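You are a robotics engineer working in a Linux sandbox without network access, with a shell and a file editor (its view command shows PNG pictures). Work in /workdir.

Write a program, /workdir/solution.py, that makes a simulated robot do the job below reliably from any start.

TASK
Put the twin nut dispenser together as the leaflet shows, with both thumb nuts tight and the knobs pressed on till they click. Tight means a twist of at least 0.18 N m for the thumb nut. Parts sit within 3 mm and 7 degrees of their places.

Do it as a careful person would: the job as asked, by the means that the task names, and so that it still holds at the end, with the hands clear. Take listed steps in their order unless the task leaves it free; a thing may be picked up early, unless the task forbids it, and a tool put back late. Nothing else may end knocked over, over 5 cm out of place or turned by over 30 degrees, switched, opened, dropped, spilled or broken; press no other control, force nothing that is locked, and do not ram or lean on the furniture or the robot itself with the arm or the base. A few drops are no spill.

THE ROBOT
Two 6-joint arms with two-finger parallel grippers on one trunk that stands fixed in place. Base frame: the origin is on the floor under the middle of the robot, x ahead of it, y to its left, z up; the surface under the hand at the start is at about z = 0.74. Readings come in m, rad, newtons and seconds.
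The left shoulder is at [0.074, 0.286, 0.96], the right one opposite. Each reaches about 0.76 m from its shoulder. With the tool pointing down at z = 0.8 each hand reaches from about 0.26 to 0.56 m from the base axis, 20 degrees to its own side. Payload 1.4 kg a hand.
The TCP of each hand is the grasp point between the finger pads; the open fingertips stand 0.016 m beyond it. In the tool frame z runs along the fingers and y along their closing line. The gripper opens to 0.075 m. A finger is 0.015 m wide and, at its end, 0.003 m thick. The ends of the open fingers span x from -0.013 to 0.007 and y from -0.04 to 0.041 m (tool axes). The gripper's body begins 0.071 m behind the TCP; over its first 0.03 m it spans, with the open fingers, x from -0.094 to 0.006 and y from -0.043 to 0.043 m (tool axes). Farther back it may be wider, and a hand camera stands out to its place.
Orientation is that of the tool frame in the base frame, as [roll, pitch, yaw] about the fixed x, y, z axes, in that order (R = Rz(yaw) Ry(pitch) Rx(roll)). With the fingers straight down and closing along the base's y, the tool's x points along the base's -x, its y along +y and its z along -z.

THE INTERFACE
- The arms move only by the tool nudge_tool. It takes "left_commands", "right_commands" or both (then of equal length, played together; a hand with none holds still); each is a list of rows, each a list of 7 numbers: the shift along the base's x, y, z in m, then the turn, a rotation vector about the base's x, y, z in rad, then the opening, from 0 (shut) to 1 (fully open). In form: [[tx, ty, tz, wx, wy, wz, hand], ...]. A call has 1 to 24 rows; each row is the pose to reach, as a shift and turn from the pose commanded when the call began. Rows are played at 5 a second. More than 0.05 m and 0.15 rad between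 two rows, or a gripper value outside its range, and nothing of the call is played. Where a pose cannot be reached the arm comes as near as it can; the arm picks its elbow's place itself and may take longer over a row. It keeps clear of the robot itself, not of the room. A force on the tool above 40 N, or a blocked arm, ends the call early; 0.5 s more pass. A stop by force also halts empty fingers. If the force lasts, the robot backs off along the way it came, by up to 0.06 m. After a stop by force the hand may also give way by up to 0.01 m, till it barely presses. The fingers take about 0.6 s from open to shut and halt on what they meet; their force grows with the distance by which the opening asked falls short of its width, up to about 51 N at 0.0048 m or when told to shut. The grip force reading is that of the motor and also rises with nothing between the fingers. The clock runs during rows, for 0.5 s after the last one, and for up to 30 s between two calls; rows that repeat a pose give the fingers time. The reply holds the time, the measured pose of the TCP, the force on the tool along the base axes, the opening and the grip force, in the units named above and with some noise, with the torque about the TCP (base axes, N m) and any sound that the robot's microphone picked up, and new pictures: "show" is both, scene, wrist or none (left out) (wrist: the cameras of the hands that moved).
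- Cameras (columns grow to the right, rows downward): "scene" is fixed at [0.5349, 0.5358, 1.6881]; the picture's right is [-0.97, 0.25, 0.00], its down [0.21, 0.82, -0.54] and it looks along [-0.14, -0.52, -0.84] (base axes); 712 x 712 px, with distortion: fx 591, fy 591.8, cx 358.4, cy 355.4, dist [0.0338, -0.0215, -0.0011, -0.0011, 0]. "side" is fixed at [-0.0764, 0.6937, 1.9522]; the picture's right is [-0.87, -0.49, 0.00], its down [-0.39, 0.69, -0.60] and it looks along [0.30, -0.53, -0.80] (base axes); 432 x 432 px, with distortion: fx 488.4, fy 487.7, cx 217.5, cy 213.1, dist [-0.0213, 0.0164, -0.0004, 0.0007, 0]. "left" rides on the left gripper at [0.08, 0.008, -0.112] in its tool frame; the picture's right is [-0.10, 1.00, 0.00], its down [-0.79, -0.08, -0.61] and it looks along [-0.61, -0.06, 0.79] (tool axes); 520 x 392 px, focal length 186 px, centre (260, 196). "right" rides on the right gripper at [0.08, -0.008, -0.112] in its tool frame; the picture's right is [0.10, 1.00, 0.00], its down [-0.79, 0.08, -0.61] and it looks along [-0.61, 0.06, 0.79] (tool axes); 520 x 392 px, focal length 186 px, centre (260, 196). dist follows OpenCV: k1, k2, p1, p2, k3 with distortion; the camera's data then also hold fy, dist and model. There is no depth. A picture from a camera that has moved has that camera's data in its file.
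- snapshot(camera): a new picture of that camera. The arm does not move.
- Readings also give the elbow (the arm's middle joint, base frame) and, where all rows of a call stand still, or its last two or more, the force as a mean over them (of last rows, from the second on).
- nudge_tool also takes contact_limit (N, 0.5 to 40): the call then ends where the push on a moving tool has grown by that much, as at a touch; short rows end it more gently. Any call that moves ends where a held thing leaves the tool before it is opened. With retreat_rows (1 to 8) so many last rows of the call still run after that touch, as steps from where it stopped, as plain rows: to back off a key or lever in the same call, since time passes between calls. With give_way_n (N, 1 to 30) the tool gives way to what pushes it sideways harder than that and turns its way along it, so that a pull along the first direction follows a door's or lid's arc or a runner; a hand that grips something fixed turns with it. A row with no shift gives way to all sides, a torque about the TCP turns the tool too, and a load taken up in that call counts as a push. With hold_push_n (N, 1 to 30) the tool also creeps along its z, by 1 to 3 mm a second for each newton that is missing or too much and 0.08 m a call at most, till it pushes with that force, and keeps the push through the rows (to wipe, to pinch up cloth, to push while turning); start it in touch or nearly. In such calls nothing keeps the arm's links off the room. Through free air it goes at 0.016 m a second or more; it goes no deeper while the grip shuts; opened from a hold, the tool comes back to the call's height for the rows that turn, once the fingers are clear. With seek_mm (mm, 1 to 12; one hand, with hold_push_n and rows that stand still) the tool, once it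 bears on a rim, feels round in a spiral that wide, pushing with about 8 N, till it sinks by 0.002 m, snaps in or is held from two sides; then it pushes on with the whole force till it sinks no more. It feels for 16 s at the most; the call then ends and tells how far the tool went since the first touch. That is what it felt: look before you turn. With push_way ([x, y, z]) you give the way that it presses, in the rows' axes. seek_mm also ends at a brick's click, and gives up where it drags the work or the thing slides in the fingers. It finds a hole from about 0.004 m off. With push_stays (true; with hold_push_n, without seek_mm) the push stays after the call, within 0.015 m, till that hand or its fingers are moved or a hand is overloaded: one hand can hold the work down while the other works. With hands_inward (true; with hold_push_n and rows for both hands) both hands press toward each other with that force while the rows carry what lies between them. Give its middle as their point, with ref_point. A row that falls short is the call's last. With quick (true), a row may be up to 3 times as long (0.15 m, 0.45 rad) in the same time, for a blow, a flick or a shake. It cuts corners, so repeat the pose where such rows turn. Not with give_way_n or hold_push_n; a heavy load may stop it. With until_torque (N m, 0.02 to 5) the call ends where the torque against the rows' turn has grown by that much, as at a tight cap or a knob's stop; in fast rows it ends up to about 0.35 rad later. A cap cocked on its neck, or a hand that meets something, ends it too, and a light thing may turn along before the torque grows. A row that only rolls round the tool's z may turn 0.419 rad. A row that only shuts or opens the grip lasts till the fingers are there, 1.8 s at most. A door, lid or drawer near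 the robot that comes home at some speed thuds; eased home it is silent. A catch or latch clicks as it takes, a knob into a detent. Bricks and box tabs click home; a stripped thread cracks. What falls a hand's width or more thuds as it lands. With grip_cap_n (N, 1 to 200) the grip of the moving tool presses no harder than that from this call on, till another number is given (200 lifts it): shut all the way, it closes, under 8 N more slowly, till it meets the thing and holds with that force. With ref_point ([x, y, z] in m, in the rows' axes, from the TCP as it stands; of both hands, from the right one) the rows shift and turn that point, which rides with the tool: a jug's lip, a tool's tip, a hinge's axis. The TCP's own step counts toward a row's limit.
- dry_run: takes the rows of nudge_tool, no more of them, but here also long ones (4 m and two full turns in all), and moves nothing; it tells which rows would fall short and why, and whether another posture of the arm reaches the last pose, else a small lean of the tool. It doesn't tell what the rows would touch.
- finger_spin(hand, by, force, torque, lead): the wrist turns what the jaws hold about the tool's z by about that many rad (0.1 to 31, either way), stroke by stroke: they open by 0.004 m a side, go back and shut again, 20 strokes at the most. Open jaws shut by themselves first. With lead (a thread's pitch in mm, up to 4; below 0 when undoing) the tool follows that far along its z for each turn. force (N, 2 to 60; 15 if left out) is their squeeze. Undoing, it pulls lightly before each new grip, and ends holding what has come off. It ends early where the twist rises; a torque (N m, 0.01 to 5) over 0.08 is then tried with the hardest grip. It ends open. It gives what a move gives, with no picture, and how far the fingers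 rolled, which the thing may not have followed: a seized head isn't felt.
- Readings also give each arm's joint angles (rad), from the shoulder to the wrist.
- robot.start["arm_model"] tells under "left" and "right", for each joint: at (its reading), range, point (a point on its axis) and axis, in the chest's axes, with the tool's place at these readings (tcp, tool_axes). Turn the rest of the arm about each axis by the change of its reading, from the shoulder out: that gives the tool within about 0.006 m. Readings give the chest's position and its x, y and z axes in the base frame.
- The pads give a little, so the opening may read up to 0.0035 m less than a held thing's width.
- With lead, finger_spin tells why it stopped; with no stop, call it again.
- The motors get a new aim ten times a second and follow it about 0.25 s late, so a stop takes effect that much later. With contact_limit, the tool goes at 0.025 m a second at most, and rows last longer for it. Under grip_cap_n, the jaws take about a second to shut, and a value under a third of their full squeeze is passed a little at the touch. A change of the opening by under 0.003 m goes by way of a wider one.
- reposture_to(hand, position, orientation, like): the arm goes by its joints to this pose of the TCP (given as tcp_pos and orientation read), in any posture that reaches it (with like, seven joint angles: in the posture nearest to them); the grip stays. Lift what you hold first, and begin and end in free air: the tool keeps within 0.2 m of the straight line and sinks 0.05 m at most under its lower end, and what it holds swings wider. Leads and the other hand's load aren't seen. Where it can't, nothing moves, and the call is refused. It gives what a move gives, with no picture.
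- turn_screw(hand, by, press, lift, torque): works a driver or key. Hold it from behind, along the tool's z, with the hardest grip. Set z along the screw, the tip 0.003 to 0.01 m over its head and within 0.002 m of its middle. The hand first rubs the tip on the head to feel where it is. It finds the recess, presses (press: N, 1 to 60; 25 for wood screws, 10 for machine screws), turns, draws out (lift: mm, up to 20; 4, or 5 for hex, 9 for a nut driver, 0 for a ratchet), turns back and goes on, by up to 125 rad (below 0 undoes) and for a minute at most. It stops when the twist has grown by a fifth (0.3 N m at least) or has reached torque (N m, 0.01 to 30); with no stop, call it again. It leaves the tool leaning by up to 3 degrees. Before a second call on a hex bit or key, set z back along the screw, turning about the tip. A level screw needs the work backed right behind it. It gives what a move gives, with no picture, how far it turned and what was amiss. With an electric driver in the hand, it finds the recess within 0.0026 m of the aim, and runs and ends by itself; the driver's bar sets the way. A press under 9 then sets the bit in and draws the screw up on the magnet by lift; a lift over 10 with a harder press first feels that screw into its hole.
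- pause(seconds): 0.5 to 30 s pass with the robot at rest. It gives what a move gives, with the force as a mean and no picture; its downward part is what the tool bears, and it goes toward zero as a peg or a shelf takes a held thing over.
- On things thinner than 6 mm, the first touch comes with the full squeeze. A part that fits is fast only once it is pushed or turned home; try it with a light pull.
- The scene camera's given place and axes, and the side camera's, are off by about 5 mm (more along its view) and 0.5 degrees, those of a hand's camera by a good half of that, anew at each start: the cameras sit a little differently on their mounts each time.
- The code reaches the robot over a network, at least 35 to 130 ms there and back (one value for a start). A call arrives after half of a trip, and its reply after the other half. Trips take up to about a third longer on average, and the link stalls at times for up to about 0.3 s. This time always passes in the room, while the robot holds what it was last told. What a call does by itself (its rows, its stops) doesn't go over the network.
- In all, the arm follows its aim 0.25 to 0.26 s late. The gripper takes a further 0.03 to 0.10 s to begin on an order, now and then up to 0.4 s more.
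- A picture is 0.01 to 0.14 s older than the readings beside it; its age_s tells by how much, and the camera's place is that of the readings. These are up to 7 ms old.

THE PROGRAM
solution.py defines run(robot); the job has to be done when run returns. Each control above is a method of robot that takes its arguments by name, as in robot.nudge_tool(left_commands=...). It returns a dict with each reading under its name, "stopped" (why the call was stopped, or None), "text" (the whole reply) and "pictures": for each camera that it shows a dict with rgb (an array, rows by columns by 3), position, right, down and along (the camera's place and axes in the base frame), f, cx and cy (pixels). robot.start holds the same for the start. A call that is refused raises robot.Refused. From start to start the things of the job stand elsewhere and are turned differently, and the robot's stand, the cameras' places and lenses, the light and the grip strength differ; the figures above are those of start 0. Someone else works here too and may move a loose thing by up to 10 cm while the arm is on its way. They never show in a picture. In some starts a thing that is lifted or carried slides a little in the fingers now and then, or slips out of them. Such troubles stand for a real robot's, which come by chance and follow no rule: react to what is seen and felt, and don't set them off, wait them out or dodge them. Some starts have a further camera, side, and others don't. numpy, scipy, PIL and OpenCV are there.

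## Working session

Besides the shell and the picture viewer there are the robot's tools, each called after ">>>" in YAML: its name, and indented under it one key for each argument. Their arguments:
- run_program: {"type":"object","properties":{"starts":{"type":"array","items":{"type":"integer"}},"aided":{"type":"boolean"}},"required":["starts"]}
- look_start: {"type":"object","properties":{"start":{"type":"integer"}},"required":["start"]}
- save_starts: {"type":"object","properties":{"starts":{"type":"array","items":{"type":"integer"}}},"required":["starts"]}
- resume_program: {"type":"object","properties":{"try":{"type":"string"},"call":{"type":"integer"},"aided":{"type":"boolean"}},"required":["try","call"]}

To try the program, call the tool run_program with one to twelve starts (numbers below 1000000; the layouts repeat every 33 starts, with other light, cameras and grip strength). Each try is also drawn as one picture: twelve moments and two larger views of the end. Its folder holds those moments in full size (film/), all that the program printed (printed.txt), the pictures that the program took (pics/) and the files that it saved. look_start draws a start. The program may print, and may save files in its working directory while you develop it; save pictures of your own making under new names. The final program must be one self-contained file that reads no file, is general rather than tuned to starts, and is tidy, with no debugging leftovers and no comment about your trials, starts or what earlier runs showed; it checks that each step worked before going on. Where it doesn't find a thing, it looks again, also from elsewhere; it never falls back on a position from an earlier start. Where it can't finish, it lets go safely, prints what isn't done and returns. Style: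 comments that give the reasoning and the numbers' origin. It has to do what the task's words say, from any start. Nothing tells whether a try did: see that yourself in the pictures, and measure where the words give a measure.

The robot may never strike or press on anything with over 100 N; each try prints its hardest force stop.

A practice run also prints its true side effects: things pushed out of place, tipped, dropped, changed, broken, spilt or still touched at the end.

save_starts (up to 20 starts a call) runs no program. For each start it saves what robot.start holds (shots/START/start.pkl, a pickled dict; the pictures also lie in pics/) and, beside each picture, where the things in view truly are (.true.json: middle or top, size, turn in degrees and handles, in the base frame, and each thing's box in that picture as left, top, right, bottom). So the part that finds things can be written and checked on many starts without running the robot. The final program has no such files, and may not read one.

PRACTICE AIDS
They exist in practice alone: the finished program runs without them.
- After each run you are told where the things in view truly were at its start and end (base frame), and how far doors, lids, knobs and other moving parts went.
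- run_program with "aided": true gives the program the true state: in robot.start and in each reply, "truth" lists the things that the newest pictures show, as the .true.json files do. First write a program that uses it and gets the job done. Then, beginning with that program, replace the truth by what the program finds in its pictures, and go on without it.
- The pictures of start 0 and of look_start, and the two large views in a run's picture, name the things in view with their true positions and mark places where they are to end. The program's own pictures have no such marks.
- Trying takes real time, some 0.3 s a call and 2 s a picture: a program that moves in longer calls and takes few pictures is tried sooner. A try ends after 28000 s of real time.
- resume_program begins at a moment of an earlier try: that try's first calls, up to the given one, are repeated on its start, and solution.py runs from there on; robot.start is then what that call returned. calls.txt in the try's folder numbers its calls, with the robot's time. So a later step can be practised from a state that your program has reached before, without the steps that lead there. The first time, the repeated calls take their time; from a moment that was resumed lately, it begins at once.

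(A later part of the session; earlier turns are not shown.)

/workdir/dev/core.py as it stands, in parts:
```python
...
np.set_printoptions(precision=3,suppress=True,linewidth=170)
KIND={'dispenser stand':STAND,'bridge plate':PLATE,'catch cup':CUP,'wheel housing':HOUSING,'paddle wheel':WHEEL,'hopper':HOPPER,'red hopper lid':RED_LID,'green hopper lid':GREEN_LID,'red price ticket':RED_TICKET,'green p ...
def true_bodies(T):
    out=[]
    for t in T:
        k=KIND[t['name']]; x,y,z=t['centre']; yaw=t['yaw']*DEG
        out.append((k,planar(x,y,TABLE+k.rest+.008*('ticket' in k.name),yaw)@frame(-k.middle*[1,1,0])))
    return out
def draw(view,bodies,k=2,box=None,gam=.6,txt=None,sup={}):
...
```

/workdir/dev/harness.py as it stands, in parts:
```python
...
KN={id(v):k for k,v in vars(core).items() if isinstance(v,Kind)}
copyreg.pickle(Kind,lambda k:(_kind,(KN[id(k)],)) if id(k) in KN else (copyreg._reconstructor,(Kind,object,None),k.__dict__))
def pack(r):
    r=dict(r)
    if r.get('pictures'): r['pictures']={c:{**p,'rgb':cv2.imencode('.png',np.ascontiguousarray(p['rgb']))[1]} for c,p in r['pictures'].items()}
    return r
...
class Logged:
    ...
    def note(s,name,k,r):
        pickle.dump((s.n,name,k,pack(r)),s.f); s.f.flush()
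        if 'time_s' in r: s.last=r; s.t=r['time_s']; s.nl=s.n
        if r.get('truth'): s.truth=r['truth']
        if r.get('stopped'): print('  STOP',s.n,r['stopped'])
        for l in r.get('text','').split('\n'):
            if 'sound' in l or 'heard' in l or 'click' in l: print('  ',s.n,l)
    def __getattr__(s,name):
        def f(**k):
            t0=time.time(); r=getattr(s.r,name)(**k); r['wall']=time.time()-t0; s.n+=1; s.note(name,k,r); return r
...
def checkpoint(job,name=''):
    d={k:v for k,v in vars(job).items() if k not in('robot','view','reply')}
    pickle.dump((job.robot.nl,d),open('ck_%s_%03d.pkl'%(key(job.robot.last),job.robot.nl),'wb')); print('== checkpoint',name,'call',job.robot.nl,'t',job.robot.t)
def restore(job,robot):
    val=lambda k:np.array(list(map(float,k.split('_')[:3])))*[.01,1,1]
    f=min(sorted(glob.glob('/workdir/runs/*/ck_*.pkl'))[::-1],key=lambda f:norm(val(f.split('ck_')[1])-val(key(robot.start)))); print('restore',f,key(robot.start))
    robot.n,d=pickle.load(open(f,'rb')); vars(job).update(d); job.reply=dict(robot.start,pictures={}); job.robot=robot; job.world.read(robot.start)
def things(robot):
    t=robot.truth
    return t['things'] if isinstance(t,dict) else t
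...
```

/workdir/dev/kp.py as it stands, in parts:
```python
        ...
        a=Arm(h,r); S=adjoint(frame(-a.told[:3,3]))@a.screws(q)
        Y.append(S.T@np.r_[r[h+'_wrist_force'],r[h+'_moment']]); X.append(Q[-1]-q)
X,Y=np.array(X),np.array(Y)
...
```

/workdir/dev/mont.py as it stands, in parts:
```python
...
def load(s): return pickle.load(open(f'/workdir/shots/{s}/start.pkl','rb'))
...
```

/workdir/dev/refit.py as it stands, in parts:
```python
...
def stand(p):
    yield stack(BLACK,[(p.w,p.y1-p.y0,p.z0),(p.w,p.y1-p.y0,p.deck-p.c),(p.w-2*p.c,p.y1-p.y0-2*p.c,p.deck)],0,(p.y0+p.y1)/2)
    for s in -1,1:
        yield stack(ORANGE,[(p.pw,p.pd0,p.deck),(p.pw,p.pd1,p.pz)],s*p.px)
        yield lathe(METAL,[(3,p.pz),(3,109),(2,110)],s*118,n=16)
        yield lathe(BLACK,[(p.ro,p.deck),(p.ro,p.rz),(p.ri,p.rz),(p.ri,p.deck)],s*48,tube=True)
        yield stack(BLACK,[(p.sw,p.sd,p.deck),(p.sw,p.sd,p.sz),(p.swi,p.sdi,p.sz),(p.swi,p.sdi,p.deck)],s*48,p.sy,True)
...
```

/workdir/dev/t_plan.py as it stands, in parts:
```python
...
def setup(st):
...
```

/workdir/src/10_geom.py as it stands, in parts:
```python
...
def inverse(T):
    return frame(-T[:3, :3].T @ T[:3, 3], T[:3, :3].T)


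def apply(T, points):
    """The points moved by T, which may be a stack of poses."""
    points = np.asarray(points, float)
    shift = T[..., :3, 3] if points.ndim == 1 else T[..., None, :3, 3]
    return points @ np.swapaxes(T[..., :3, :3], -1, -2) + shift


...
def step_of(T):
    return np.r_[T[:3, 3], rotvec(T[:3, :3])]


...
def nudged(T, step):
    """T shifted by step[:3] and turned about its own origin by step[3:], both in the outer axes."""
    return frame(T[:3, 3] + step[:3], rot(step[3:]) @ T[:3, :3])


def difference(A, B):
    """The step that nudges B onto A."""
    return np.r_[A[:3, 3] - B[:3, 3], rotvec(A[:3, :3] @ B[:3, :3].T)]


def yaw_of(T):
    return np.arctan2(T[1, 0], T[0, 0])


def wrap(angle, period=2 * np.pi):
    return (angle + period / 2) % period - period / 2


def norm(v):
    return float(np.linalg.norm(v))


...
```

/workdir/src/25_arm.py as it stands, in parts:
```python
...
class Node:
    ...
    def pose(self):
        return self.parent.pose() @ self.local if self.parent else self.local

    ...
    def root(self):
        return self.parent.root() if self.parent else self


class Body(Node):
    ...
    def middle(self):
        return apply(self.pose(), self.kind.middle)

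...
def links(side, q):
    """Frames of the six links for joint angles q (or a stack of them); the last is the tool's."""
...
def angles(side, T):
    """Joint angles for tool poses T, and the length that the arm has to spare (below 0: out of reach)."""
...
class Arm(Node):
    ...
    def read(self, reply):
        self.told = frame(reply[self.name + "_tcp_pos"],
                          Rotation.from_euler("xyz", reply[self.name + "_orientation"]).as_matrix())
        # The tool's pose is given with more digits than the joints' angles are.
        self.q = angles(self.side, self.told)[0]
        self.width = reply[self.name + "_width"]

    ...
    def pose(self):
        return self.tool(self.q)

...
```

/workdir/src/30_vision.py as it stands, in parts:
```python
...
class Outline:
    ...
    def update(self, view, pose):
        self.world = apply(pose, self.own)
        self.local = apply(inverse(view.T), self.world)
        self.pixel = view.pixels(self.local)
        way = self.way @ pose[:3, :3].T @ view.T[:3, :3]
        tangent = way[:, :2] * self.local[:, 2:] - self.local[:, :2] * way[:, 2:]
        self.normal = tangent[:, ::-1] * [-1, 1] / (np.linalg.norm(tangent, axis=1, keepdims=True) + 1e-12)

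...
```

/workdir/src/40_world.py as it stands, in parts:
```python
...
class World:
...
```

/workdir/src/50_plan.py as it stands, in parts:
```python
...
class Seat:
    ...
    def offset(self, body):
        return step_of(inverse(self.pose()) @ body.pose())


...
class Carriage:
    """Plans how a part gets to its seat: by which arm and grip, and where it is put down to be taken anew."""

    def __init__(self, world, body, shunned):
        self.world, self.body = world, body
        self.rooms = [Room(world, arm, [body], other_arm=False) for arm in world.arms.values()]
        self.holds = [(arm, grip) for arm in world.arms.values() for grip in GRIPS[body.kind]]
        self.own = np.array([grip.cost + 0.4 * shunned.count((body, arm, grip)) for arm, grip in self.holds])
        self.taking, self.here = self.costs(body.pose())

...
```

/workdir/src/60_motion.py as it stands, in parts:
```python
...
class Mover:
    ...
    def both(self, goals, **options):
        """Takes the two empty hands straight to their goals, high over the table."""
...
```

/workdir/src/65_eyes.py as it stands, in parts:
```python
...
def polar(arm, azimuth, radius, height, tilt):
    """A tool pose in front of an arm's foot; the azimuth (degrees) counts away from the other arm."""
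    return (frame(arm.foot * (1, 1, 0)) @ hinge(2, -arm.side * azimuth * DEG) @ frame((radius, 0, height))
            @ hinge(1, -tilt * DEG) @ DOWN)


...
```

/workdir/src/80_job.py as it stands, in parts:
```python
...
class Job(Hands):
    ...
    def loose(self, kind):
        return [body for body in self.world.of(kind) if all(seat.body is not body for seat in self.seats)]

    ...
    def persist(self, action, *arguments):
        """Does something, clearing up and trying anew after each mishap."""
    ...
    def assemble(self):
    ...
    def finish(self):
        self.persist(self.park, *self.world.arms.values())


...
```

```bash
cd /workdir; cat >> dev/harness.py <<'E'
def _grip(n,i): return GRIPS[getattr(core,n)][i]
GN={id(g):(KN[id(k)],i) for k,G in GRIPS.items() for i,g in enumerate(G)}
copyreg.pickle(Grip,lambda g:(_grip,GN[id(g)]) if id(g) in GN else (copyreg._reconstructor,(Grip,object,None),g.__dict__))
E
python - <<'E'
s=open('/workdir/dev/harness.py').read()
s=s.replace("print('  STOP',s.n,r['stopped'])","say('  STOP',s.n,r['stopped'])")
s=s.replace("""        for l in r.get('text','').split('\\n'):
            if 'sound' in l or 'heard' in l or 'click' in l: print('  ',s.n,l)
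""","""        if r.get('heard'): say('  HEARD',s.n,r['heard'])
""")
s=s.replace("def pack(r):","def say(*a):\n    with open('log.txt','a') as f: print(*a,file=f)\ndef pack(r):")
s=s.replace("if k not in('robot','view','reply')}","if k not in('robot','view','reply','pictures')}")
s=s.replace("; print('== checkpoint',name,'call',job.robot.nl,'t',job.robot.t)","; say('==',name,'call',job.robot.nl,'t',job.robot.t,'cpu %.0f'%time.process_time())")
s=s.replace("job.reply=dict(robot.start,pictures={});","job.reply=robot.start; job.pictures={};")
open('/workdir/dev/harness.py','w').write(s)
E
cat > dev/ex.py <<'E'
from harness import *
import resource
U=np.array([1e3]*3+[1/DEG]*3)
def f(v,n=1): return '['+' '.join(('%.'+str(n)+'f')%x for x in v)+']'
class X(Job):
    resumed=False; until=None; seat=None
    def true(s,b):
        c=[t for t in things(s.robot) if KIND.get(t['name']) is b.kind] if s.robot.truth else []
        c=[t for t in c if norm(np.array(t['centre'])-b.middle())<.04]
        return min(c,key=lambda t:norm(np.array(t['centre'])-b.middle())) if c else None
    def err(s,b):
        t,ts=s.true(b),s.true(s.world.stand)
        if not t: return ''
        if not ts or b is s.world.stand or not b.parent: return 'e-t(abs) %s'%f((b.middle()-t['centre'])*1e3)
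        TS=true_bodies([ts])[0][1]; p=apply(inverse(TS),t['centre'])
        return 'e-t %s tilt %s'%(f((apply(inverse(s.world.stand.pose()),b.middle())-p)*1e3),t['tilt'])
    def look(s,camera,*watched,**o):
        B=list(s.world.bodies); seen=super().look(camera,*watched,**o)
        cv2.imwrite('v%03d_%s.jpg'%(s.robot.n,camera),draw(s.view,s.world.bodies,1.6 if camera in s.world.arms else 1.3,txt=s.robot.n,sup=seen)[...,::-1])
        gone=[b.kind.name for b in B if b not in s.world.bodies]
        if gone: say('   ',s.robot.n,camera,'LOST',gone)
        if watched:
            b=watched[0]; say('   ',s.robot.n,'look',*['%s %.2f'%(x.kind.name.split()[-1],seen.get(x,-1)) for x in watched],'off '+f(s.seat.offset(b)*U) if s.seat else '',s.err(b))
        return seen
    def steer(s,arm,*a,**k):
        n=s.robot.n; r=super().steer(arm,*a,**k)
        if s.robot.n>n: say('   ',s.robot.n,'steer',s.robot.n-n,'from %.1f'%(r*1e3),f(s.seat.offset(arm.held)*U) if s.seat and arm.held else f(step_of(inverse(a[0])@arm.pose())*U))
        return r
    def pick(s,arm,body,grip):
        s.seat=None; say('  pick',body.kind.name,arm.name,'tilt',grip.tilt,'w %.1f'%(grip.width*1e3),'at',f(body.middle(),3),'trust %.2f'%body.root().trust)
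        super().pick(arm,body,grip); say('    width %.1f'%(arm.width*1e3),'in hand',f(difference(body.local,inverse(grip.T))*U))
    def put_down(s,arm,pose): s.seat=None; say('  put down',f(pose[:3,3],3)); super().put_down(arm,pose)
    def insert(s,arm,seat): s.seat=seat; super().insert(arm,seat)
    def enter(s,arm,seat):
        r=super().enter(arm,seat); say('   ',s.robot.n,'enter',r,f(seat.offset(arm.held)*U)); return r
    def rub(s,arm,*a): say('   ',s.robot.n,'RUB from',f(s.seat.offset(arm.held)*U)); super().rub(arm,*a)
    def press(s,arm,seat):
        r=super().press(arm,seat); say('   ',s.robot.n,'press',r,f(seat.offset(arm.held)*U),s.reply[arm.name+'_wrist_force']); return r
    def sweep(s,nut):
        s.seat=None; r=super().sweep(nut); say('  sweep',r[0].name,r[1].tilt,r[3]/DEG); return r
    def play(s,arm,c,o=None,**k):
        super().play(arm,c,o,**k)
        if k.get('quick') and o is None: say('   ',s.robot.n,'turn t',s.robot.t,'M',s.reply[arm.name+'_moment'],'F',s.reply[arm.name+'_wrist_force'],'w',arm.width)
    def guard(s,fn,*a):
        try: return fn(*a)
        except Trouble as t: say('  TROUBLE',s.robot.n,t); s.troubles.append('%d %s'%(s.robot.n,str(t)[:60])); raise
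    def recover(s): s.guard(super().recover)
    def advance(s,seats):
        checkpoint(s,seats[0].kind.name)
        if seats[0].kind is s.until: raise KeyboardInterrupt
        s.guard(super().advance,seats)
    def screw(s,seat): checkpoint(s,'screw'); s.guard(super().screw,seat); say('    nut',f(seat.body.local[:3,3]*1e3),s.err(seat.body))
    def survey(s):
        if not s.resumed: super().survey(); say('survey',*['%s:%d'%(b.kind.name.split()[-1][:4],b.trust*100) for b in s.world.kit if not b.parent],'table',s.world.table)
    def steps(s):
        old,s.seats=s.seats,[]
        for seats in super().steps():
            for x in seats:
                if old: vars(x).update(vars(old.pop(0)))
            for x in seats:
                if x.body and x.kind is NUT and x.local[2,3]>.1: s.persist(s.screw,x)
            yield seats
def audit(s):
    T=things(s.robot) if s.robot.truth else []; S=[t for t in T if t['name']=='dispenser stand']
    if S:
        TS=true_bodies(S)[0][1]
        for t in T: say('  end',t['name'],f(apply(inverse(TS),t['centre'])*1e3),'yaw %.0f'%(wrap(t['yaw']*DEG-yaw_of(TS))/DEG),'tilt',t['tilt'])
def main(robot,cls=X,until=None):
    robot=Logged(robot); t0=time.time(); resumed=robot.start['time_s']>0
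    if resumed: robot.start=dict(robot.start,pictures=robot.start.get('pictures') or {})
    j=cls(robot); j.troubles=[]
    if resumed: restore(j,robot); j.resumed=True; robot.start=dict(robot.start,pictures={'scene':None})
    j.until=until
    try: j.assemble(); msg='DONE'
    except Trouble as t: msg='FAILED '+str(t)
    except KeyboardInterrupt: msg='until'
    except Exception: msg='CRASH '+traceback.format_exc()[-700:]
    say(msg)
    try: j.finish(); j.look('scene'); audit(j)
    except Exception: msg+=' FINISH '+traceback.format_exc()[-300:]
    print(msg,'| placed',sum(s.body is not None for s in j.seats),'| t %.0f wall %.0f cpu %.0f MB %d'%(robot.t,time.time()-t0,time.process_time(),resource.getrusage(0).ru_maxrss/1024),'|',j.troubles)
E
cat > solution.py <<'E'
import sys; sys.path.insert(0,'/workdir/dev')
from ex import *
def run(robot): main(robot,until=HOUSING)
E
```

```text
(no output)
```

>>> run_program:
  starts: [2,9,24]
  aided: true

```text
start 2: the program ran to its end; ended at 25 s after 7 calls; force stops 0; side effects: none; picture: runs/022_start2/film.png
truly, at the start (base frame, m): dispenser stand middle [0.527, -0.013, 0.795], turned -91.0 degrees; bridge plate middle [0.408, 0.004, 0.745], turned -84.0 degrees; catch cup middle [0.441, 0.298, 0.761], turned -168.0 degrees; wheel housing middle [0.362, 0.382, 0.771], turned -127.0 degrees; paddle wheel middle [0.411, 0.205, 0.758], turned -90.0 degrees; hopper middle [0.655, 0.329, 0.794], turned 118.0 degrees; red hopper lid middle [0.577, 0.2, 0.754], turned -166.0 degrees; red price ticket middle [0.629, -0.37, 0.769], turned -84.0 degrees; catch cup middle [0.556, -0.529, 0.761], turned 25.0 degrees; wheel housing middle [0.515, -0.22, 0.771], turned 160.0 degrees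; paddle wheel middle [0.368, -0.249, 0.758], turned -79.0 degrees; hopper middle [0.416, -0.407, 0.794], turned 4.0 degrees; green hopper lid middle [0.354, -0.515, 0.754], turned 166.0 degrees; green price ticket middle [0.62, -0.284, 0.769], turned -84.0 degrees; thumb nut middle [0.309, 0.042, 0.748], turned 31.0 degrees; wheel knob middle [0.294, 0.188, 0.749], turned -89.0 degrees
truly, at the end (base frame, m): dispenser stand middle [0.527, -0.013, 0.795], turned -91.0 degrees; bridge plate middle [0.408, 0.004, 0.745], turned -84.0 degrees; catch cup middle [0.441, 0.298, 0.761], turned -168.0 degrees; wheel housing middle [0.362, 0.382, 0.771], turned -127.0 degrees; paddle wheel middle [0.411, 0.205, 0.758], turned -90.0 degrees; hopper middle [0.655, 0.329, 0.794], turned 118.0 degrees; red hopper lid middle [0.577, 0.2, 0.754], turned -166.0 degrees; red price ticket middle [0.629, -0.37, 0.769], turned -84.0 degrees; catch cup middle [0.556, -0.529, 0.761], turned 25.0 degrees; wheel housing middle [0.515, -0.22, 0.771], turned 160.0 degrees; paddle wheel middle [0.368, -0.249, 0.758], turned -79.0 degrees; hopper middle [0.416, -0.407, 0.794], turned 4.0 degrees; green hopper lid middle [0.354, -0.515, 0.754], turned 166.0 degrees; green price ticket middle [0.62, -0.284, 0.769], turned -84.0 degrees; thumb nut middle [0.309, 0.042, 0.748], turned 31.0 degrees; wheel knob middle [0.294, 0.188, 0.749], turned -89.0 degrees
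CRASH , in park
    self.travel(arm, polar(arm, *PARK))
    ~~~~~~~~~~~^^^^^^^^^^^^^^^^^^^^^^^^
  File "/workdir/src/60_motion.py", line 154, in travel
    self.follow(arm, stations, openings=opening, **options)
    ~~~~~~~~~~~^^^^^^^^^^^^^^^^^^^^^^^^^^^^^^^^^^^^^^^^^^^^
  File "/workdir/src/60_motion.py", line 112, in follow
    self.play(arm, np.vstack([commands, commands[-1]]) if "show" in options else commands, **options)
    ~~~~~~~~~^^^^^^^^^^^^^^^^^^^^^^^^^^^^^^^^^^^^^^^^^^^^^^^^^^^^^^^^^^^^^^^^^^^^^^^^^^^^^^^^^^^^^^^^
  File "/workdir/dev/ex.py", line 42, in play
    super().play(arm,c,o,**k)
    ~~~~~~~~~~~~^^^^^^^^^^^^^
TypeError: Mover.play() got multiple values for argument 'openings'
 FINISH se commands, **options)
    ~~~~~~~~~^^^^^^^^^^^^^^^^^^^^^^^^^^^^^^^^^^^^^^^^^^^^^^^^^^^^^^^^^^^^^^^^^^^^^^^^^^^^^^^^^^^^^^^^
  File "/workdir/dev/ex.py", line 42, in play
    super().play(arm,c,o,**k)
    ~~~~~~~~~~~~^^^^^^^^^^^^^
TypeError: Mover.play() got multiple values for argument 'openings'
 | placed 0 | t 25 wall 50 cpu 13 MB 243 | []

start 9: the program ran to its end; ended at 27 s after 7 calls; force stops 0; side effects: none; picture: runs/022_start9/film.png
truly, at the start (base frame, m): dispenser stand middle [0.465, 0.039, 0.795], turned -85.0 degrees; bridge plate middle [0.311, 0.102, 0.745], turned -81.0 degrees; catch cup middle [0.446, 0.387, 0.761], turned 88.0 degrees; wheel housing middle [0.575, 0.447, 0.771], turned 12.0 degrees; paddle wheel middle [0.345, 0.347, 0.758], turned -92.0 degrees; hopper middle [0.539, 0.302, 0.794], turned 120.0 degrees; red hopper lid middle [0.393, 0.515, 0.754], turned -6.0 degrees; red price ticket middle [0.629, -0.316, 0.769], turned -69.0 degrees; catch cup middle [0.258, -0.22, 0.761], turned 164.0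 degrees; wheel housing middle [0.34, -0.358, 0.771], turned -140.0 degrees; paddle wheel middle [0.42, -0.255, 0.758], turned -96.0 degrees; hopper middle [0.518, -0.428, 0.794], turned -55.0 degrees; green hopper lid middle [0.311, -0.112, 0.754], turned -70.0 degrees; green price ticket middle [0.598, -0.236, 0.769], turned -69.0 degrees; thumb nut middle [0.266, 0.345, 0.748], turned -47.0 degrees; wheel knob middle [0.451, 0.279, 0.749], turned 30.0 degrees
truly, at the end (base frame, m): dispenser stand middle [0.465, 0.039, 0.795], turned -85.0 degrees; bridge plate middle [0.311, 0.102, 0.745], turned -81.0 degrees; catch cup middle [0.446, 0.387, 0.761], turned 88.0 degrees; wheel housing middle [0.575, 0.447, 0.771], turned 12.0 degrees; paddle wheel middle [0.345, 0.347, 0.758], turned -92.0 degrees; hopper middle [0.539, 0.302, 0.794], turned 120.0 degrees; red hopper lid middle [0.393, 0.515, 0.754], turned -6.0 degrees; red price ticket middle [0.629, -0.316, 0.769], turned -69.0 degrees; catch cup middle [0.258, -0.22, 0.761], turned 164.0 degrees; wheel housing middle [0.34, -0.358, 0.771], turned -140.0 degrees; paddle wheel middle [0.42, -0.255, 0.758], turned -96.0 degrees; hopper middle [0.518, -0.428, 0.794], turned -55.0 degrees; green hopper lid middle [0.311, -0.112, 0.754], turned -70.0 degrees; green price ticket middle [0.598, -0.236, 0.769], turned -69.0 degrees; thumb nut middle [0.266, 0.345, 0.748], turned -47.0 degrees; wheel knob middle [0.451, 0.279, 0.749], turned 30.0 degrees
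CRASH , in park
    self.travel(arm, polar(arm, *PARK))
    ~~~~~~~~~~~^^^^^^^^^^^^^^^^^^^^^^^^
  File "/workdir/src/60_motion.py", line 154, in travel
    self.follow(arm, stations, openings=opening, **options)
    ~~~~~~~~~~~^^^^^^^^^^^^^^^^^^^^^^^^^^^^^^^^^^^^^^^^^^^^
  File "/workdir/src/60_motion.py", line 112, in follow
    self.play(arm, np.vstack([commands, commands[-1]]) if "show" in options else commands, **options)
    ~~~~~~~~~^^^^^^^^^^^^^^^^^^^^^^^^^^^^^^^^^^^^^^^^^^^^^^^^^^^^^^^^^^^^^^^^^^^^^^^^^^^^^^^^^^^^^^^^
  File "/workdir/dev/ex.py", line 42, in play
    super().play(arm,c,o,**k)
    ~~~~~~~~~~~~^^^^^^^^^^^^^
TypeError: Mover.play() got multiple values for argument 'openings'
 FINISH se commands, **options)
    ~~~~~~~~~^^^^^^^^^^^^^^^^^^^^^^^^^^^^^^^^^^^^^^^^^^^^^^^^^^^^^^^^^^^^^^^^^^^^^^^^^^^^^^^^^^^^^^^^
  File "/workdir/dev/ex.py", line 42, in play
    super().play(arm,c,o,**k)
    ~~~~~~~~~~~~^^^^^^^^^^^^^
TypeError: Mover.play() got multiple values for argument 'openings'
 | placed 0 | t 27 wall 53 cpu 14 MB 275 | []

start 24: the program ran to its end; ended at 29 s after 7 calls; force stops 0; side effects: none; picture: runs/022_start24/film.png
truly, at the start (base frame, m): dispenser stand middle [0.501, -0.017, 0.795], turned -90.0 degrees; bridge plate middle [0.377, -0.007, 0.745], turned -87.0 degrees; catch cup middle [0.302, 0.233, 0.761], turned 177.0 degrees; wheel housing middle [0.405, 0.403, 0.771], turned 94.0 degrees; paddle wheel middle [0.425, 0.224, 0.758], turned -83.0 degrees; hopper middle [0.521, 0.429, 0.794], turned -18.0 degrees; red hopper lid middle [0.519, 0.205, 0.754], turned -78.0 degrees; red price ticket middle [0.605, -0.305, 0.769], turned -94.0 degrees; catch cup middle [0.33, -0.276, 0.761], turned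 -18.0 degrees; wheel housing middle [0.527, -0.211, 0.771], turned -75.0 degrees; paddle wheel middle [0.481, -0.304, 0.758], turned -95.0 degrees; hopper middle [0.524, -0.392, 0.794], turned 79.0 degrees; green hopper lid middle [0.413, -0.467, 0.754], turned -120.0 degrees; green price ticket middle [0.611, -0.219, 0.769], turned -94.0 degrees; thumb nut middle [0.59, 0.21, 0.748], turned 92.0 degrees; wheel knob middle [0.34, 0.158, 0.749], turned -6.0 degrees
truly, at the end (base frame, m): dispenser stand middle [0.501, -0.017, 0.795], turned -90.0 degrees; bridge plate middle [0.377, -0.007, 0.745], turned -87.0 degrees; catch cup middle [0.302, 0.233, 0.761], turned 177.0 degrees; wheel housing middle [0.405, 0.403, 0.771], turned 94.0 degrees; paddle wheel middle [0.425, 0.224, 0.758], turned -83.0 degrees; hopper middle [0.521, 0.429, 0.794], turned -18.0 degrees; red hopper lid middle [0.519, 0.205, 0.754], turned -78.0 degrees; red price ticket middle [0.605, -0.305, 0.769], turned -94.0 degrees; catch cup middle [0.33, -0.276, 0.761], turned -18.0 degrees; wheel housing middle [0.527, -0.211, 0.771], turned -75.0 degrees; paddle wheel middle [0.481, -0.304, 0.758], turned -95.0 degrees; hopper middle [0.524, -0.392, 0.794], turned 79.0 degrees; green hopper lid middle [0.413, -0.467, 0.754], turned -120.0 degrees; green price ticket middle [0.611, -0.219, 0.769], turned -94.0 degrees; thumb nut middle [0.59, 0.21, 0.748], turned 92.0 degrees; wheel knob middle [0.34, 0.158, 0.749], turned -6.0 degrees
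CRASH , in park
    self.travel(arm, polar(arm, *PARK))
    ~~~~~~~~~~~^^^^^^^^^^^^^^^^^^^^^^^^
  File "/workdir/src/60_motion.py", line 154, in travel
    self.follow(arm, stations, openings=opening, **options)
    ~~~~~~~~~~~^^^^^^^^^^^^^^^^^^^^^^^^^^^^^^^^^^^^^^^^^^^^
  File "/workdir/src/60_motion.py", line 112, in follow
    self.play(arm, np.vstack([commands, commands[-1]]) if "show" in options else commands, **options)
    ~~~~~~~~~^^^^^^^^^^^^^^^^^^^^^^^^^^^^^^^^^^^^^^^^^^^^^^^^^^^^^^^^^^^^^^^^^^^^^^^^^^^^^^^^^^^^^^^^
  File "/workdir/dev/ex.py", line 42, in play
    super().play(arm,c,o,**k)
    ~~~~~~~~~~~~^^^^^^^^^^^^^
TypeError: Mover.play() got multiple values for argument 'openings'
 FINISH se commands, **options)
    ~~~~~~~~~^^^^^^^^^^^^^^^^^^^^^^^^^^^^^^^^^^^^^^^^^^^^^^^^^^^^^^^^^^^^^^^^^^^^^^^^^^^^^^^^^^^^^^^^
  File "/workdir/dev/ex.py", line 42, in play
    super().play(arm,c,o,**k)
    ~~~~~~~~~~~~^^^^^^^^^^^^^
TypeError: Mover.play() got multiple values for argument 'openings'
 | placed 0 | t 29 wall 56 cpu 16 MB 312 | []
```

```bash
cd /workdir; python - <<'E'
s=open('/workdir/dev/ex.py').read()
s=s.replace("def play(s,arm,c,o=None,**k):\n        super().play(arm,c,o,**k)\n        if k.get('quick') and o is None:","def play(s,arm,c,openings=None,**k):\n        super().play(arm,c,openings,**k)\n        if k.get('quick') and openings is None:")
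s=s.replace("traceback.format_exc()[-700:]","traceback.format_exc()[-200:]; say(traceback.format_exc())").replace("[-300:]","[-100:]")
open('/workdir/dev/ex.py','w').write(s)
E
cat > dev/mock.py <<'E'
from ex import *
from t_plan import setup
class Refused(Exception): pass
class Mock:
    Refused=Refused
    def __init__(s,st):
        s.start=load(st); s.n=0; s.t=0; s.truth={}; s.last=s.start; s.nl=0
    def bind(s,j):
        s.j=j; s.cmd={n:a.told.copy() for n,a in j.world.arms.items()}; s.q={n:a.q.copy() for n,a in j.world.arms.items()}; s.w={n:OPEN for n in s.q}; s.turns=0; s.rng=np.random.default_rng(0); s.worst=(9,)
    def nudge_tool(s,left_commands=None,right_commands=None,show='none',quick=False,grip_cap_n=None):
        r={'stopped':None,'pictures':{}}; s.n+=1; j=s.j
        for n,rows in(('left',left_commands),('right',right_commands)):
            a=j.world.arms[n]
            if rows:
                R=np.array(rows); assert 1<=len(R)<=24 and np.isfinite(R).all(); D=np.diff(np.vstack([np.zeros(7),R]),axis=0); k=3 if quick else 1
                assert np.linalg.norm(D[:,:3],axis=1).max()<=.05*k and np.linalg.norm(D[:,3:6],axis=1).max()<=.15*k,'row too long'
                s.t+=.2*len(R)+.6; Q=[]
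                for row in R:
                    c,spare=angles(a.side,nudged(s.cmd[n],row[:6]))
                    if spare<-1e-4 or (c<LIMITS[:,0]).any() or (c>LIMITS[:,1]).any(): say('  SHORT',s.n,spare,c); j.troubles.append('short %d'%s.n)
                    b=BAND+SCATTER*s.rng.standard_normal(6); s.q[n]=np.where(abs(c-s.q[n])>b,c-np.sign(c-s.q[n])*b,s.q[n]); Q.append(s.q[n])
                s.cmd[n]=nudged(s.cmd[n],R[-1,:6]); s.w[n]=max(R[-1,6]*OPEN,j.gw if R[-1,6]==0 else 0)
                if a.held and a.held.kind is KNOB and j.seat and j.seat.offset(a.held)[2]<.003: r['heard']='snap'
                s.turns=s.turns+1 if quick and R[-1,6]==0 else s.turns if abs(j.gw-.0246)<1e-5 and not a.held else 0
            T=links(a.side,s.q[n])[5]; r[n+'_tcp_pos']=T[:3,3]; r[n+'_orientation']=Rotation.from_matrix(T[:3,:3]).as_euler('xyz'); r[n+'_width']=s.w[n]
            r[n+'_moment']=[0,0,.4*(s.turns*getattr(j,'span',0)>6*2*np.pi)]; r[n+'_wrist_force']=[0,0,0]
        r['time_s']=s.t; s.last=r; return r
class M(X):
    gw=0
    def look(s,camera,*w,**k): s.view=None; return {}
    def survey(s): s.both([polar(arm,*PARK) for arm in s.world.arms.values()])
    def locate(s,b): pass
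    def shut(s,arm,body,grip): s.gw=grip.width; super().shut(arm,body,grip)
    def sweep(s,nut): r=super().sweep(nut); s.span=r[3]; return r
    def advance(s,seats):
        for x in seats:
            for b in s.loose(x.kind):
                if b not in s.world.bodies and not x.body: b.parent,b.local=x.parent,x.local; x.body=b; return
        s.guard(Job.advance,s,seats)
    def screw(s,seat): s.guard(Job.screw,s,seat)
World.review=lambda *a:False
if __name__=='__main__':
  for st in map(int,sys.argv[1:]):
    os.makedirs(f'/tmp/m{st}',exist_ok=True); os.chdir(f'/tmp/m{st}'); open('log.txt','w')
    w=setup(st).world; r=Mock(st); j=M(r); j.world=w; r.bind(j); j.troubles=[]; t0=time.time()
    try: j.assemble(); j.finish(); msg='DONE'
    except Trouble as t: msg='FAILED '+str(t)
    print(st,msg,sum(s.body is not None for s in j.seats),'t %.0f calls %d cpu %.0f'%(r.t,r.n,time.time()-t0),sorted(set(j.troubles))[:5],flush=True)
E
cd dev; python mock.py 0 1 2 3 9 24 8 2>&1 | tail -30
```

```text
0 DONE 17 t 668 calls 344 cpu 14 []
1 DONE 17 t 707 calls 369 cpu 18 []
2 DONE 17 t 672 calls 357 cpu 17 []
3 DONE 17 t 665 calls 335 cpu 16 []
9 DONE 17 t 626 calls 312 cpu 17 []
24 DONE 17 t 650 calls 325 cpu 16 []
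8 DONE 17 t 684 calls 372 cpu 13 []
```

>>> run_program:
  starts: [2,9,24]
  aided: true

```text
start 2: the program ran to its end; ended at 474 s after 238 calls; force stops 0; side effects: none; picture: runs/023_start2/film.png
truly, at the start (base frame, m): dispenser stand middle [0.527, -0.013, 0.795], turned -91.0 degrees; bridge plate middle [0.408, 0.004, 0.745], turned -84.0 degrees; catch cup middle [0.441, 0.298, 0.761], turned -168.0 degrees; wheel housing middle [0.362, 0.382, 0.771], turned -127.0 degrees; paddle wheel middle [0.411, 0.205, 0.758], turned -90.0 degrees; hopper middle [0.655, 0.329, 0.794], turned 118.0 degrees; red hopper lid middle [0.577, 0.2, 0.754], turned -166.0 degrees; red price ticket middle [0.629, -0.37, 0.769], turned -84.0 degrees; catch cup middle [0.556, -0.529, 0.761], turned 25.0 degrees; wheel housing middle [0.515, -0.22, 0.771], turned 160.0 degrees; paddle wheel middle [0.368, -0.249, 0.758], turned -79.0 degrees; hopper middle [0.416, -0.407, 0.794], turned 4.0 degrees; green hopper lid middle [0.354, -0.515, 0.754], turned 166.0 degrees; green price ticket middle [0.62, -0.284, 0.769], turned -84.0 degrees; thumb nut middle [0.309, 0.042, 0.748], turned 31.0 degrees; wheel knob middle [0.294, 0.188, 0.749], turned -89.0 degrees
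truly, at the end (base frame, m): dispenser stand middle [0.527, -0.013, 0.795], turned -91.0 degrees; bridge plate middle [0.538, -0.012, 0.833], turned -92.0 degrees; catch cup middle [0.541, 0.035, 0.777], turned 146.0 degrees; wheel housing middle [0.362, 0.382, 0.771], turned -127.0 degrees; paddle wheel middle [0.411, 0.205, 0.758], turned -90.0 degrees; hopper middle [0.655, 0.329, 0.794], turned 118.0 degrees; red hopper lid middle [0.577, 0.2, 0.754], turned -166.0 degrees; red price ticket middle [0.629, -0.37, 0.769], turned -84.0 degrees; catch cup middle [0.539, -0.061, 0.777], turned 42.0 degrees; wheel housing middle [0.515, -0.22, 0.771], turned 160.0 degrees; paddle wheel middle [0.368, -0.249, 0.758], turned -79.0 degrees; hopper middle [0.416, -0.407, 0.794], turned 4.0 degrees; green hopper lid middle [0.354, -0.515, 0.754], turned 166.0 degrees; green price ticket middle [0.62, -0.284, 0.769], turned -84.0 degrees; thumb nut middle [0.541, 0.105, 0.846], turned 9.0 degrees; wheel knob middle [0.294, 0.188, 0.749], turned -89.0 degrees
FAILED stopped in row 10 (left hand): the held thing left the tool; the commanded pose is now the measured one | placed 4 | t 474 wall 993 cpu 37 MB 243 | ['44 the cup does not go in', '180 stopped in row 13 (left hand): the held thing left the tool;', '190 stopped in row 13 (left hand): the held thing left the tool;', '200 stopped in row 13 (left hand): the held thing left the tool;', '210 stopped in row 10 (left hand): the held thing left the tool;', '223 the fingers missed the thumb nut', '234 stopped in row 10 (left hand): the held thing left the tool;']

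start 9: the program ran to its end; ended at 433 s after 191 calls; force stops 0; side effects: none; picture: runs/023_start9/film.png
truly, at the start (base frame, m): dispenser stand middle [0.465, 0.039, 0.795], turned -85.0 degrees; bridge plate middle [0.311, 0.102, 0.745], turned -81.0 degrees; catch cup middle [0.446, 0.387, 0.761], turned 88.0 degrees; wheel housing middle [0.575, 0.447, 0.771], turned 12.0 degrees; paddle wheel middle [0.345, 0.347, 0.758], turned -92.0 degrees; hopper middle [0.539, 0.302, 0.794], turned 120.0 degrees; red hopper lid middle [0.393, 0.515, 0.754], turned -6.0 degrees; red price ticket middle [0.629, -0.316, 0.769], turned -69.0 degrees; catch cup middle [0.258, -0.22, 0.761], turned 164.0 degrees; wheel housing middle [0.34, -0.358, 0.771], turned -140.0 degrees; paddle wheel middle [0.42, -0.255, 0.758], turned -96.0 degrees; hopper middle [0.518, -0.428, 0.794], turned -55.0 degrees; green hopper lid middle [0.311, -0.112, 0.754], turned -70.0 degrees; green price ticket middle [0.598, -0.236, 0.769], turned -69.0 degrees; thumb nut middle [0.266, 0.345, 0.748], turned -47.0 degrees; wheel knob middle [0.451, 0.279, 0.749], turned 30.0 degrees
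truly, at the end (base frame, m): dispenser stand middle [0.465, 0.038, 0.795], turned -86.0 degrees; bridge plate middle [0.476, 0.04, 0.833], turned -86.0 degrees; catch cup middle [0.472, 0.087, 0.777], turned 49.0 degrees; wheel housing middle [0.575, 0.447, 0.771], turned 12.0 degrees; paddle wheel middle [0.345, 0.347, 0.758], turned -92.0 degrees; hopper middle [0.539, 0.302, 0.794], turned 120.0 degrees; red hopper lid middle [0.393, 0.515, 0.754], turned -6.0 degrees; red price ticket middle [0.629, -0.316, 0.769], turned -69.0 degrees; catch cup middle [0.479, -0.008, 0.777], turned 168.0 degrees; wheel housing middle [0.34, -0.358, 0.771], turned -140.0 degrees; paddle wheel middle [0.42, -0.255, 0.758], turned -96.0 degrees; hopper middle [0.518, -0.428, 0.794], turned -55.0 degrees; green hopper lid middle [0.311, -0.112, 0.754], turned -70.0 degrees; green price ticket middle [0.598, -0.236, 0.769], turned -69.0 degrees; thumb nut middle [0.266, 0.345, 0.748], turned -47.0 degrees; wheel knob middle [0.451, 0.279, 0.749], turned 30.0 degrees
FAILED stopped in row 12 (right hand): the held thing left the tool; the commanded pose is now the measured one | placed 4 | t 433 wall 916 cpu 35 MB 276 | ['128 stopped in row 15 (right hand): the held thing left the tool', '138 stopped in row 9 (right hand): the held thing left the tool;', '155 stopped in row 18 (right hand): the held thing left the tool', '165 stopped in row 12 (right hand): the held thing left the tool', '172 stopped in row 16 (right hand): the held thing left the tool', '187 stopped in row 12 (right hand): the held thing left the tool']

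start 24: the program ran to its end; ended at 496 s after 241 calls; force stops 0; side effects: none; picture: runs/023_start24/film.png
truly, at the start (base frame, m): dispenser stand middle [0.501, -0.017, 0.795], turned -90.0 degrees; bridge plate middle [0.377, -0.007, 0.745], turned -87.0 degrees; catch cup middle [0.302, 0.233, 0.761], turned 177.0 degrees; wheel housing middle [0.405, 0.403, 0.771], turned 94.0 degrees; paddle wheel middle [0.425, 0.224, 0.758], turned -83.0 degrees; hopper middle [0.521, 0.429, 0.794], turned -18.0 degrees; red hopper lid middle [0.519, 0.205, 0.754], turned -78.0 degrees; red price ticket middle [0.605, -0.305, 0.769], turned -94.0 degrees; catch cup middle [0.33, -0.276, 0.761], turned -18.0 degrees; wheel housing middle [0.527, -0.211, 0.771], turned -75.0 degrees; paddle wheel middle [0.481, -0.304, 0.758], turned -95.0 degrees; hopper middle [0.524, -0.392, 0.794], turned 79.0 degrees; green hopper lid middle [0.413, -0.467, 0.754], turned -120.0 degrees; green price ticket middle [0.611, -0.219, 0.769], turned -94.0 degrees; thumb nut middle [0.59, 0.21, 0.748], turned 92.0 degrees; wheel knob middle [0.34, 0.158, 0.749], turned -6.0 degrees
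truly, at the end (base frame, m): dispenser stand middle [0.501, -0.017, 0.795], turned -90.0 degrees; bridge plate middle [0.512, -0.017, 0.833], turned -90.0 degrees; catch cup middle [0.512, 0.03, 0.777], turned 163.0 degrees; wheel housing middle [0.405, 0.403, 0.771], turned 94.0 degrees; paddle wheel middle [0.425, 0.224, 0.758], turned -83.0 degrees; hopper middle [0.521, 0.429, 0.794], turned -18.0 degrees; red hopper lid middle [0.519, 0.205, 0.754], turned -78.0 degrees; red price ticket middle [0.605, -0.305, 0.769], turned -94.0 degrees; catch cup middle [0.514, -0.065, 0.777], turned -13.0 degrees; wheel housing middle [0.527, -0.211, 0.771], turned -75.0 degrees; paddle wheel middle [0.481, -0.304, 0.758], turned -95.0 degrees; hopper middle [0.524, -0.392, 0.794], turned 79.0 degrees; green hopper lid middle [0.413, -0.467, 0.754], turned -120.0 degrees; green price ticket middle [0.611, -0.219, 0.769], turned -94.0 degrees; thumb nut middle [0.513, 0.101, 0.846], turned 23.0 degrees; wheel knob middle [0.34, 0.158, 0.749], turned -6.0 degrees
FAILED stopped in row 9 (left hand): the held thing left the tool; the commanded pose is now the measured one | placed 4 | t 495 wall 1082 cpu 48 MB 291 | ['10 something has been moved', '91 the cup does not go in', '199 stopped in row 14 (left hand): the held thing left the tool;', '209 stopped in row 8 (left hand): the held thing left the tool; ', '216 stopped in row 11 (left hand): the held thing left the tool;', '223 stopped in row 10 (left hand): the held thing left the tool;', '230 stopped in row 11 (left hand): the held thing left the tool;', '237 stopped in row 9 (left hand): the held thing left the tool; ']
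```

```bash
cd /workdir/runs; cut -c1-150 023_start9/log.txt | head -120
```

```text
survey stan:94 leaf:69 plat:94 lid:99 lid:89 hous:84 hous:96 whee:90 whee:85 hopp:80 hopp:83 rack:58 cup:95 cup:98 knob:83 knob:93 nut:95 nut:90 table
== cup call 7 t 27.6 cpu 14
  pick cup left tilt 12 w 54.0 at [0.441 0.386 0.761] trust 0.98
    9 look cup 0.98  e-t(abs) [-4.7 -0.6 -0.0]
    12 look cup 0.91  e-t [-1.1 -4.3 2.4] tilt 1
    width 51.6 in hand [1.6 0.4 -3.9 -0.3 0.3 0.0]
    13 look cup 0.87 stand 0.91 off [-0.1 0.7 27.0 -0.2 -0.0 0.3] e-t [-2.7 -1.6 2.0] tilt 1
    15 steer 1 from 5.2 [0.1 3.9 11.8 0.9 -0.1 0.1]
    16 look cup 0.84 stand 0.95 off [-0.3 3.6 11.8 0.9 0.0 0.1] e-t [-2.9 -2.3 1.8] tilt 2
    17 steer 1 from 1.7 [0.0 0.6 10.3 0.5 -0.0 0.4]
    18 enter True [-0.4 -4.0 1.9 -0.8 -0.0 0.4]
    19 look cup 0.75 stand 0.93 off [-0.3 -4.7 2.6 -1.3 -0.3 0.5] e-t [-2.2 -3.1 2.6] tilt 0
    21 look cup 0.94 off [0.0 -1.2 0.8 0.2 -0.3 0.2] e-t [-0.5 -0.7 0.8] tilt 0
== cup call 21 t 56.3 cpu 18
  pick cup right tilt 12 w 54.0 at [0.253 -0.220 0.761] trust 0.97
    23 look cup 0.77  e-t(abs) [-4.9 -0.0 -0.0]
    26 look cup 0.87  e-t [1.7 0.5 3.1] tilt 0
    width 51.7 in hand [0.3 0.4 -2.6 -0.7 0.2 0.1]
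    27 look cup 0.84 stand 0.75 off [-0.1 -2.4 29.4 0.1 0.0 0.3] e-t [1.1 -1.4 2.4] tilt 1
    29 steer 1 from 5.0 [0.8 0.1 9.6 -0.2 0.2 -0.2]
    30 look cup 0.81 stand 0.67 off [-0.1 -0.5 10.1 -0.3 0.0 0.1] e-t [1.7 -2.8 2.1] tilt 1
    31 steer 1 from 2.0 [0.4 1.6 11.1 0.1 -0.0 -0.0]
    32 RUB from [0.1 1.4 8.7 -0.1 -0.0 -0.0]
    33 enter False [-1.4 5.4 8.2 0.7 0.5 0.0]
    34 look cup 0.84 stand 0.95 off [-1.5 2.7 12.0 0.4 0.2 0.1] e-t [1.0 -2.1 3.0] tilt 1
    36 steer 1 from 3.5 [0.0 -1.2 7.5 -0.3 -0.3 0.8]
    37 look cup 0.70 stand 0.93 off [0.1 -1.1 7.9 -0.1 -0.1 0.7] e-t [1.3 -2.2 1.9] tilt 1
    43 steer 6 from 3.4 [0.4 -0.7 9.6 -0.1 -0.0 0.2]
    44 RUB from [-0.0 -0.9 7.3 -0.2 0.1 0.2]
    45 enter True [-1.6 -3.6 2.1 -0.9 0.4 0.3]
    46 look cup 0.73 stand 0.86 off [-0.6 -4.0 2.6 -0.9 0.2 -0.2] e-t [1.3 -1.7 2.6] tilt 0
    48 look cup 0.98 off [-1.1 -0.7 0.2 0.1 0.2 -0.1] e-t [-0.6 -0.4 0.2] tilt 0
== bridge plate call 48 t 105.5 cpu 22
  pick bridge plate left tilt 12 w 62.4 at [0.306 0.102 0.745] trust 0.77
    50 look plate 0.86  e-t(abs) [-4.7 0.0 0.1]
    53 look plate 0.92  e-t [0.7 -0.4 1.2] tilt 1
    width 62.5 in hand [0.5 0.0 -0.7 -0.1 0.4 0.1]
    54 look plate 0.94 stand 0.97 off [-3.4 -1.9 32.4 -0.3 1.0 0.4] e-t [-0.1 0.4 0.3] tilt 1
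    56 steer 1 from 2.7 [0.6 0.6 23.1 0.2 -0.2 -0.2]
    57 look plate 0.94 stand 0.98 off [0.5 0.5 22.7 0.0 0.0 -0.2] e-t [-0.6 0.1 0.6] tilt 0
    62 steer 5 from 3.3 [0.3 0.5 24.9 0.5 -0.1 -0.2]
    63 enter True [-0.9 -0.9 15.3 -0.2 0.5 0.0]
    64 look plate 0.96 stand 0.98 off [-0.0 -0.9 0.3 -0.3 -0.0 -0.0] e-t [-0.0 -0.3 0.2] tilt 0
    66 look plate 0.96 off [-0.4 -0.7 0.3 -0.3 -0.1 -0.1] e-t [-0.3 -0.1 0.2] tilt 0
== thumb nut call 66 t 135.9 cpu 25
  pick thumb nut right tilt 18 w 24.6 at [0.337 -0.243 0.748] trust 0.98
    68 look nut 0.94  
    71 look nut 0.93  
    width 25.0 in hand [3.1 -0.1 -0.6 0.1 3.1 -0.1]
    72 look nut 0.92 stand 0.95 off [1.1 1.4 27.1 -0.6 -0.2 -0.7] 
    75 steer 2 from 2.3 [-0.3 2.1 8.5 0.0 -0.1 0.5]
    76 right LOST ['housing']
    76 look nut 0.94 stand 0.93 off [-0.2 2.4 8.4 -0.5 0.2 0.5] 
    78 steer 2 from 2.5 [-0.2 1.4 8.6 -0.7 -0.1 0.9]
    79 RUB from [-0.4 2.0 4.5 -0.8 -0.1 0.9]
    80 enter False [-0.9 1.9 4.4 -1.0 -0.1 1.0]
    81 look nut 0.99 stand 0.91 off [-0.4 2.6 13.2 -1.3 0.1 0.9] 
    83 look nut 0.97 stand 0.90 off [-0.5 0.3 9.0 -0.6 0.1 0.6] 
    84 steer 1 from 1.2 [0.0 0.6 9.0 -0.4 -0.2 0.9]
    85 enter True [0.1 -0.9 2.1 -1.1 -0.1 1.0]
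    86 look nut 0.94 stand 0.92 off [0.4 1.2 -0.8 -1.8 -0.3 -0.2] 
    88 look nut 1.00 off [0.4 0.1 -0.4 0.4 0.1 -0.3] 
== screw call 88 t 175.2 cpu 30
  sweep right 6 210.0
    89 look nut 0.93  
    92 turn t 189.0 M [-0.01, -0.08, 0.02] F [1.3, 1.3, -0.8] w 0.0242
    95 steer 2 from 4.5 [0.2 -0.7 -0.4 -0.3 0.5 0.2]
    97 turn t 200.3 M [-0.08, -0.1, 0.06] F [1.7, 1.1, -0.1] w 0.0251
    100 turn t 210.0 M [-0.09, -0.19, 0.08] F [-0.8, 0.3, -0.1] w 0.0236
    103 turn t 219.8 M [-0.02, -0.11, 0.06] F [2.8, 1.1, 2.1] w 0.0249
    106 turn t 229.5 M [-0.06, -0.17, 0.06] F [0.1, -0.5, 1.0] w 0.0248
    109 turn t 239.4 M [-0.1, -0.17, 0.06] F [0.7, 0.9, 0.4] w 0.0236
    111 steer 1 from 3.9 [0.6 0.3 0.9 -0.1 0.2 0.4]
    113 turn t 250.0 M [0.03, -0.2, 0.03] F [-0.7, -0.3, -0.8] w 0.025
    116 turn t 259.8 M [-0.06, -0.15, 0.03] F [2.5, 1.3, 0.1] w 0.0245
    119 turn t 269.8 M [-0.04, -0.28, 0.05] F [1.3, -0.2, -0.8] w 0.0236
    122 turn t 279.5 M [-0.1, -0.02, 0.06] F [4.1, 2.2, 1.4] w 0.025
    125 turn t 289.5 M [0.03, -0.05, 0.22] F [-1.4, 2.9, -0.2] w 0.0215
  STOP 128 stopped in row 15 (right hand): the held thing left the tool; the commanded pose is now the measured one
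  TROUBLE 128 stopped in row 15 (right hand): the held thing left the tool; the commanded pose is now the measured one
== screw call 130 t 301.0 cpu 31
  sweep right 6 210.0
    132 look nut 0.98  
    136 steer 3 from 4.0 [-1.8 1.6 4.6 1.7 1.7 -3.6]
  STOP 138 stopped in row 9 (right hand): the held thing left the tool; the commanded pose is now the measured one
  TROUBLE 138 stopped in row 9 (right hand): the held thing left the tool; the commanded pose is now the measured one
== screw call 140 t 321.5 cpu 32
  sweep right 6 210.0
    141 look nut 0.89  
    145 steer 3 from 3.3 [1.3 0.6 1.9 0.6 -0.4 -1.5]
    147 turn t 336.4 M [-0.02, -0.05, 0.2] F [-1.4, 0.3, 0.3] w 0.0249
    149 steer 1 from 4.9 [0.7 1.3 2.6 -0.4 -0.3 -0.5]
    151 turn t 347.8 M [-0.06, 0.01, 0.13] F [0.5, -0.3, -0.4] w 0.0241
    153 steer 1 from 6.3 [0.5 0.3 1.6 0.4 -0.3 0.0]
  STOP 155 stopped in row 18 (right hand): the held thing left the tool; the commanded pose is now the measured one
  TROUBLE 155 stopped in row 18 (right hand): the held thing left the tool; the commanded pose is now the measured one
== screw call 157 t 361.1 cpu 33
  sweep right 6 210.0
    159 look nut 0.96  
    163 steer 3 from 8.9 [2.2 -6.9 -10.0 -0.5 -0.3 1.3]
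  STOP 165 stopped in row 12 (right hand): the held thing left the tool; the commanded pose is now the measured one
  TROUBLE 165 stopped in row 12 (right hand): the held thing left the tool; the commanded pose is now the measured one
== screw call 167 t 382.1 cpu 33
  sweep right 6 210.0
    168 look nut 0.94  
    170 steer 1 from 4.1 [0.3 1.7 2.0 0.8 0.2 -0.5]
  STOP 172 stopped in row 16 (right hand): the held thing left the tool; the commanded pose is now the measured one
  TROUBLE 172 stopped in row 16 (right hand): the held thing left the tool; the commanded pose is now the measured one
== screw call 174 t 397.8 cpu 34
  sweep right 6 210.0
    176 look nut 0.92  
    180 steer 3 from 4.0 [0.2 -0.9 4.4 2.6 1.4 -0.3]
    182 turn t 415.6 M [-0.02, 0.0, 0.3] F [0.8, -1.0, 0.5] w 0.025
    185 steer 2 from 12.3 [4.1 3.9 4.6 1.5 1.6 -0.2]
  STOP 187 stopped in row 12 (right hand): the held thing left the tool; the commanded pose is now the measured one
  TROUBLE 187 stopped in row 12 (right hand): the held thing left the tool; the commanded pose is now the measured one
FAILED stopped in row 12 (right hand): the held thing left the tool; the commanded pose is now the measured one
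  end dispenser stand [-0.0 -11.6 55.0] yaw 0 tilt 0
  end bridge plate [-1.2 -0.5 93.0] yaw 0 tilt 0
  end catch cup [-48.4 -1.2 37.0] yaw 135 tilt 0
```

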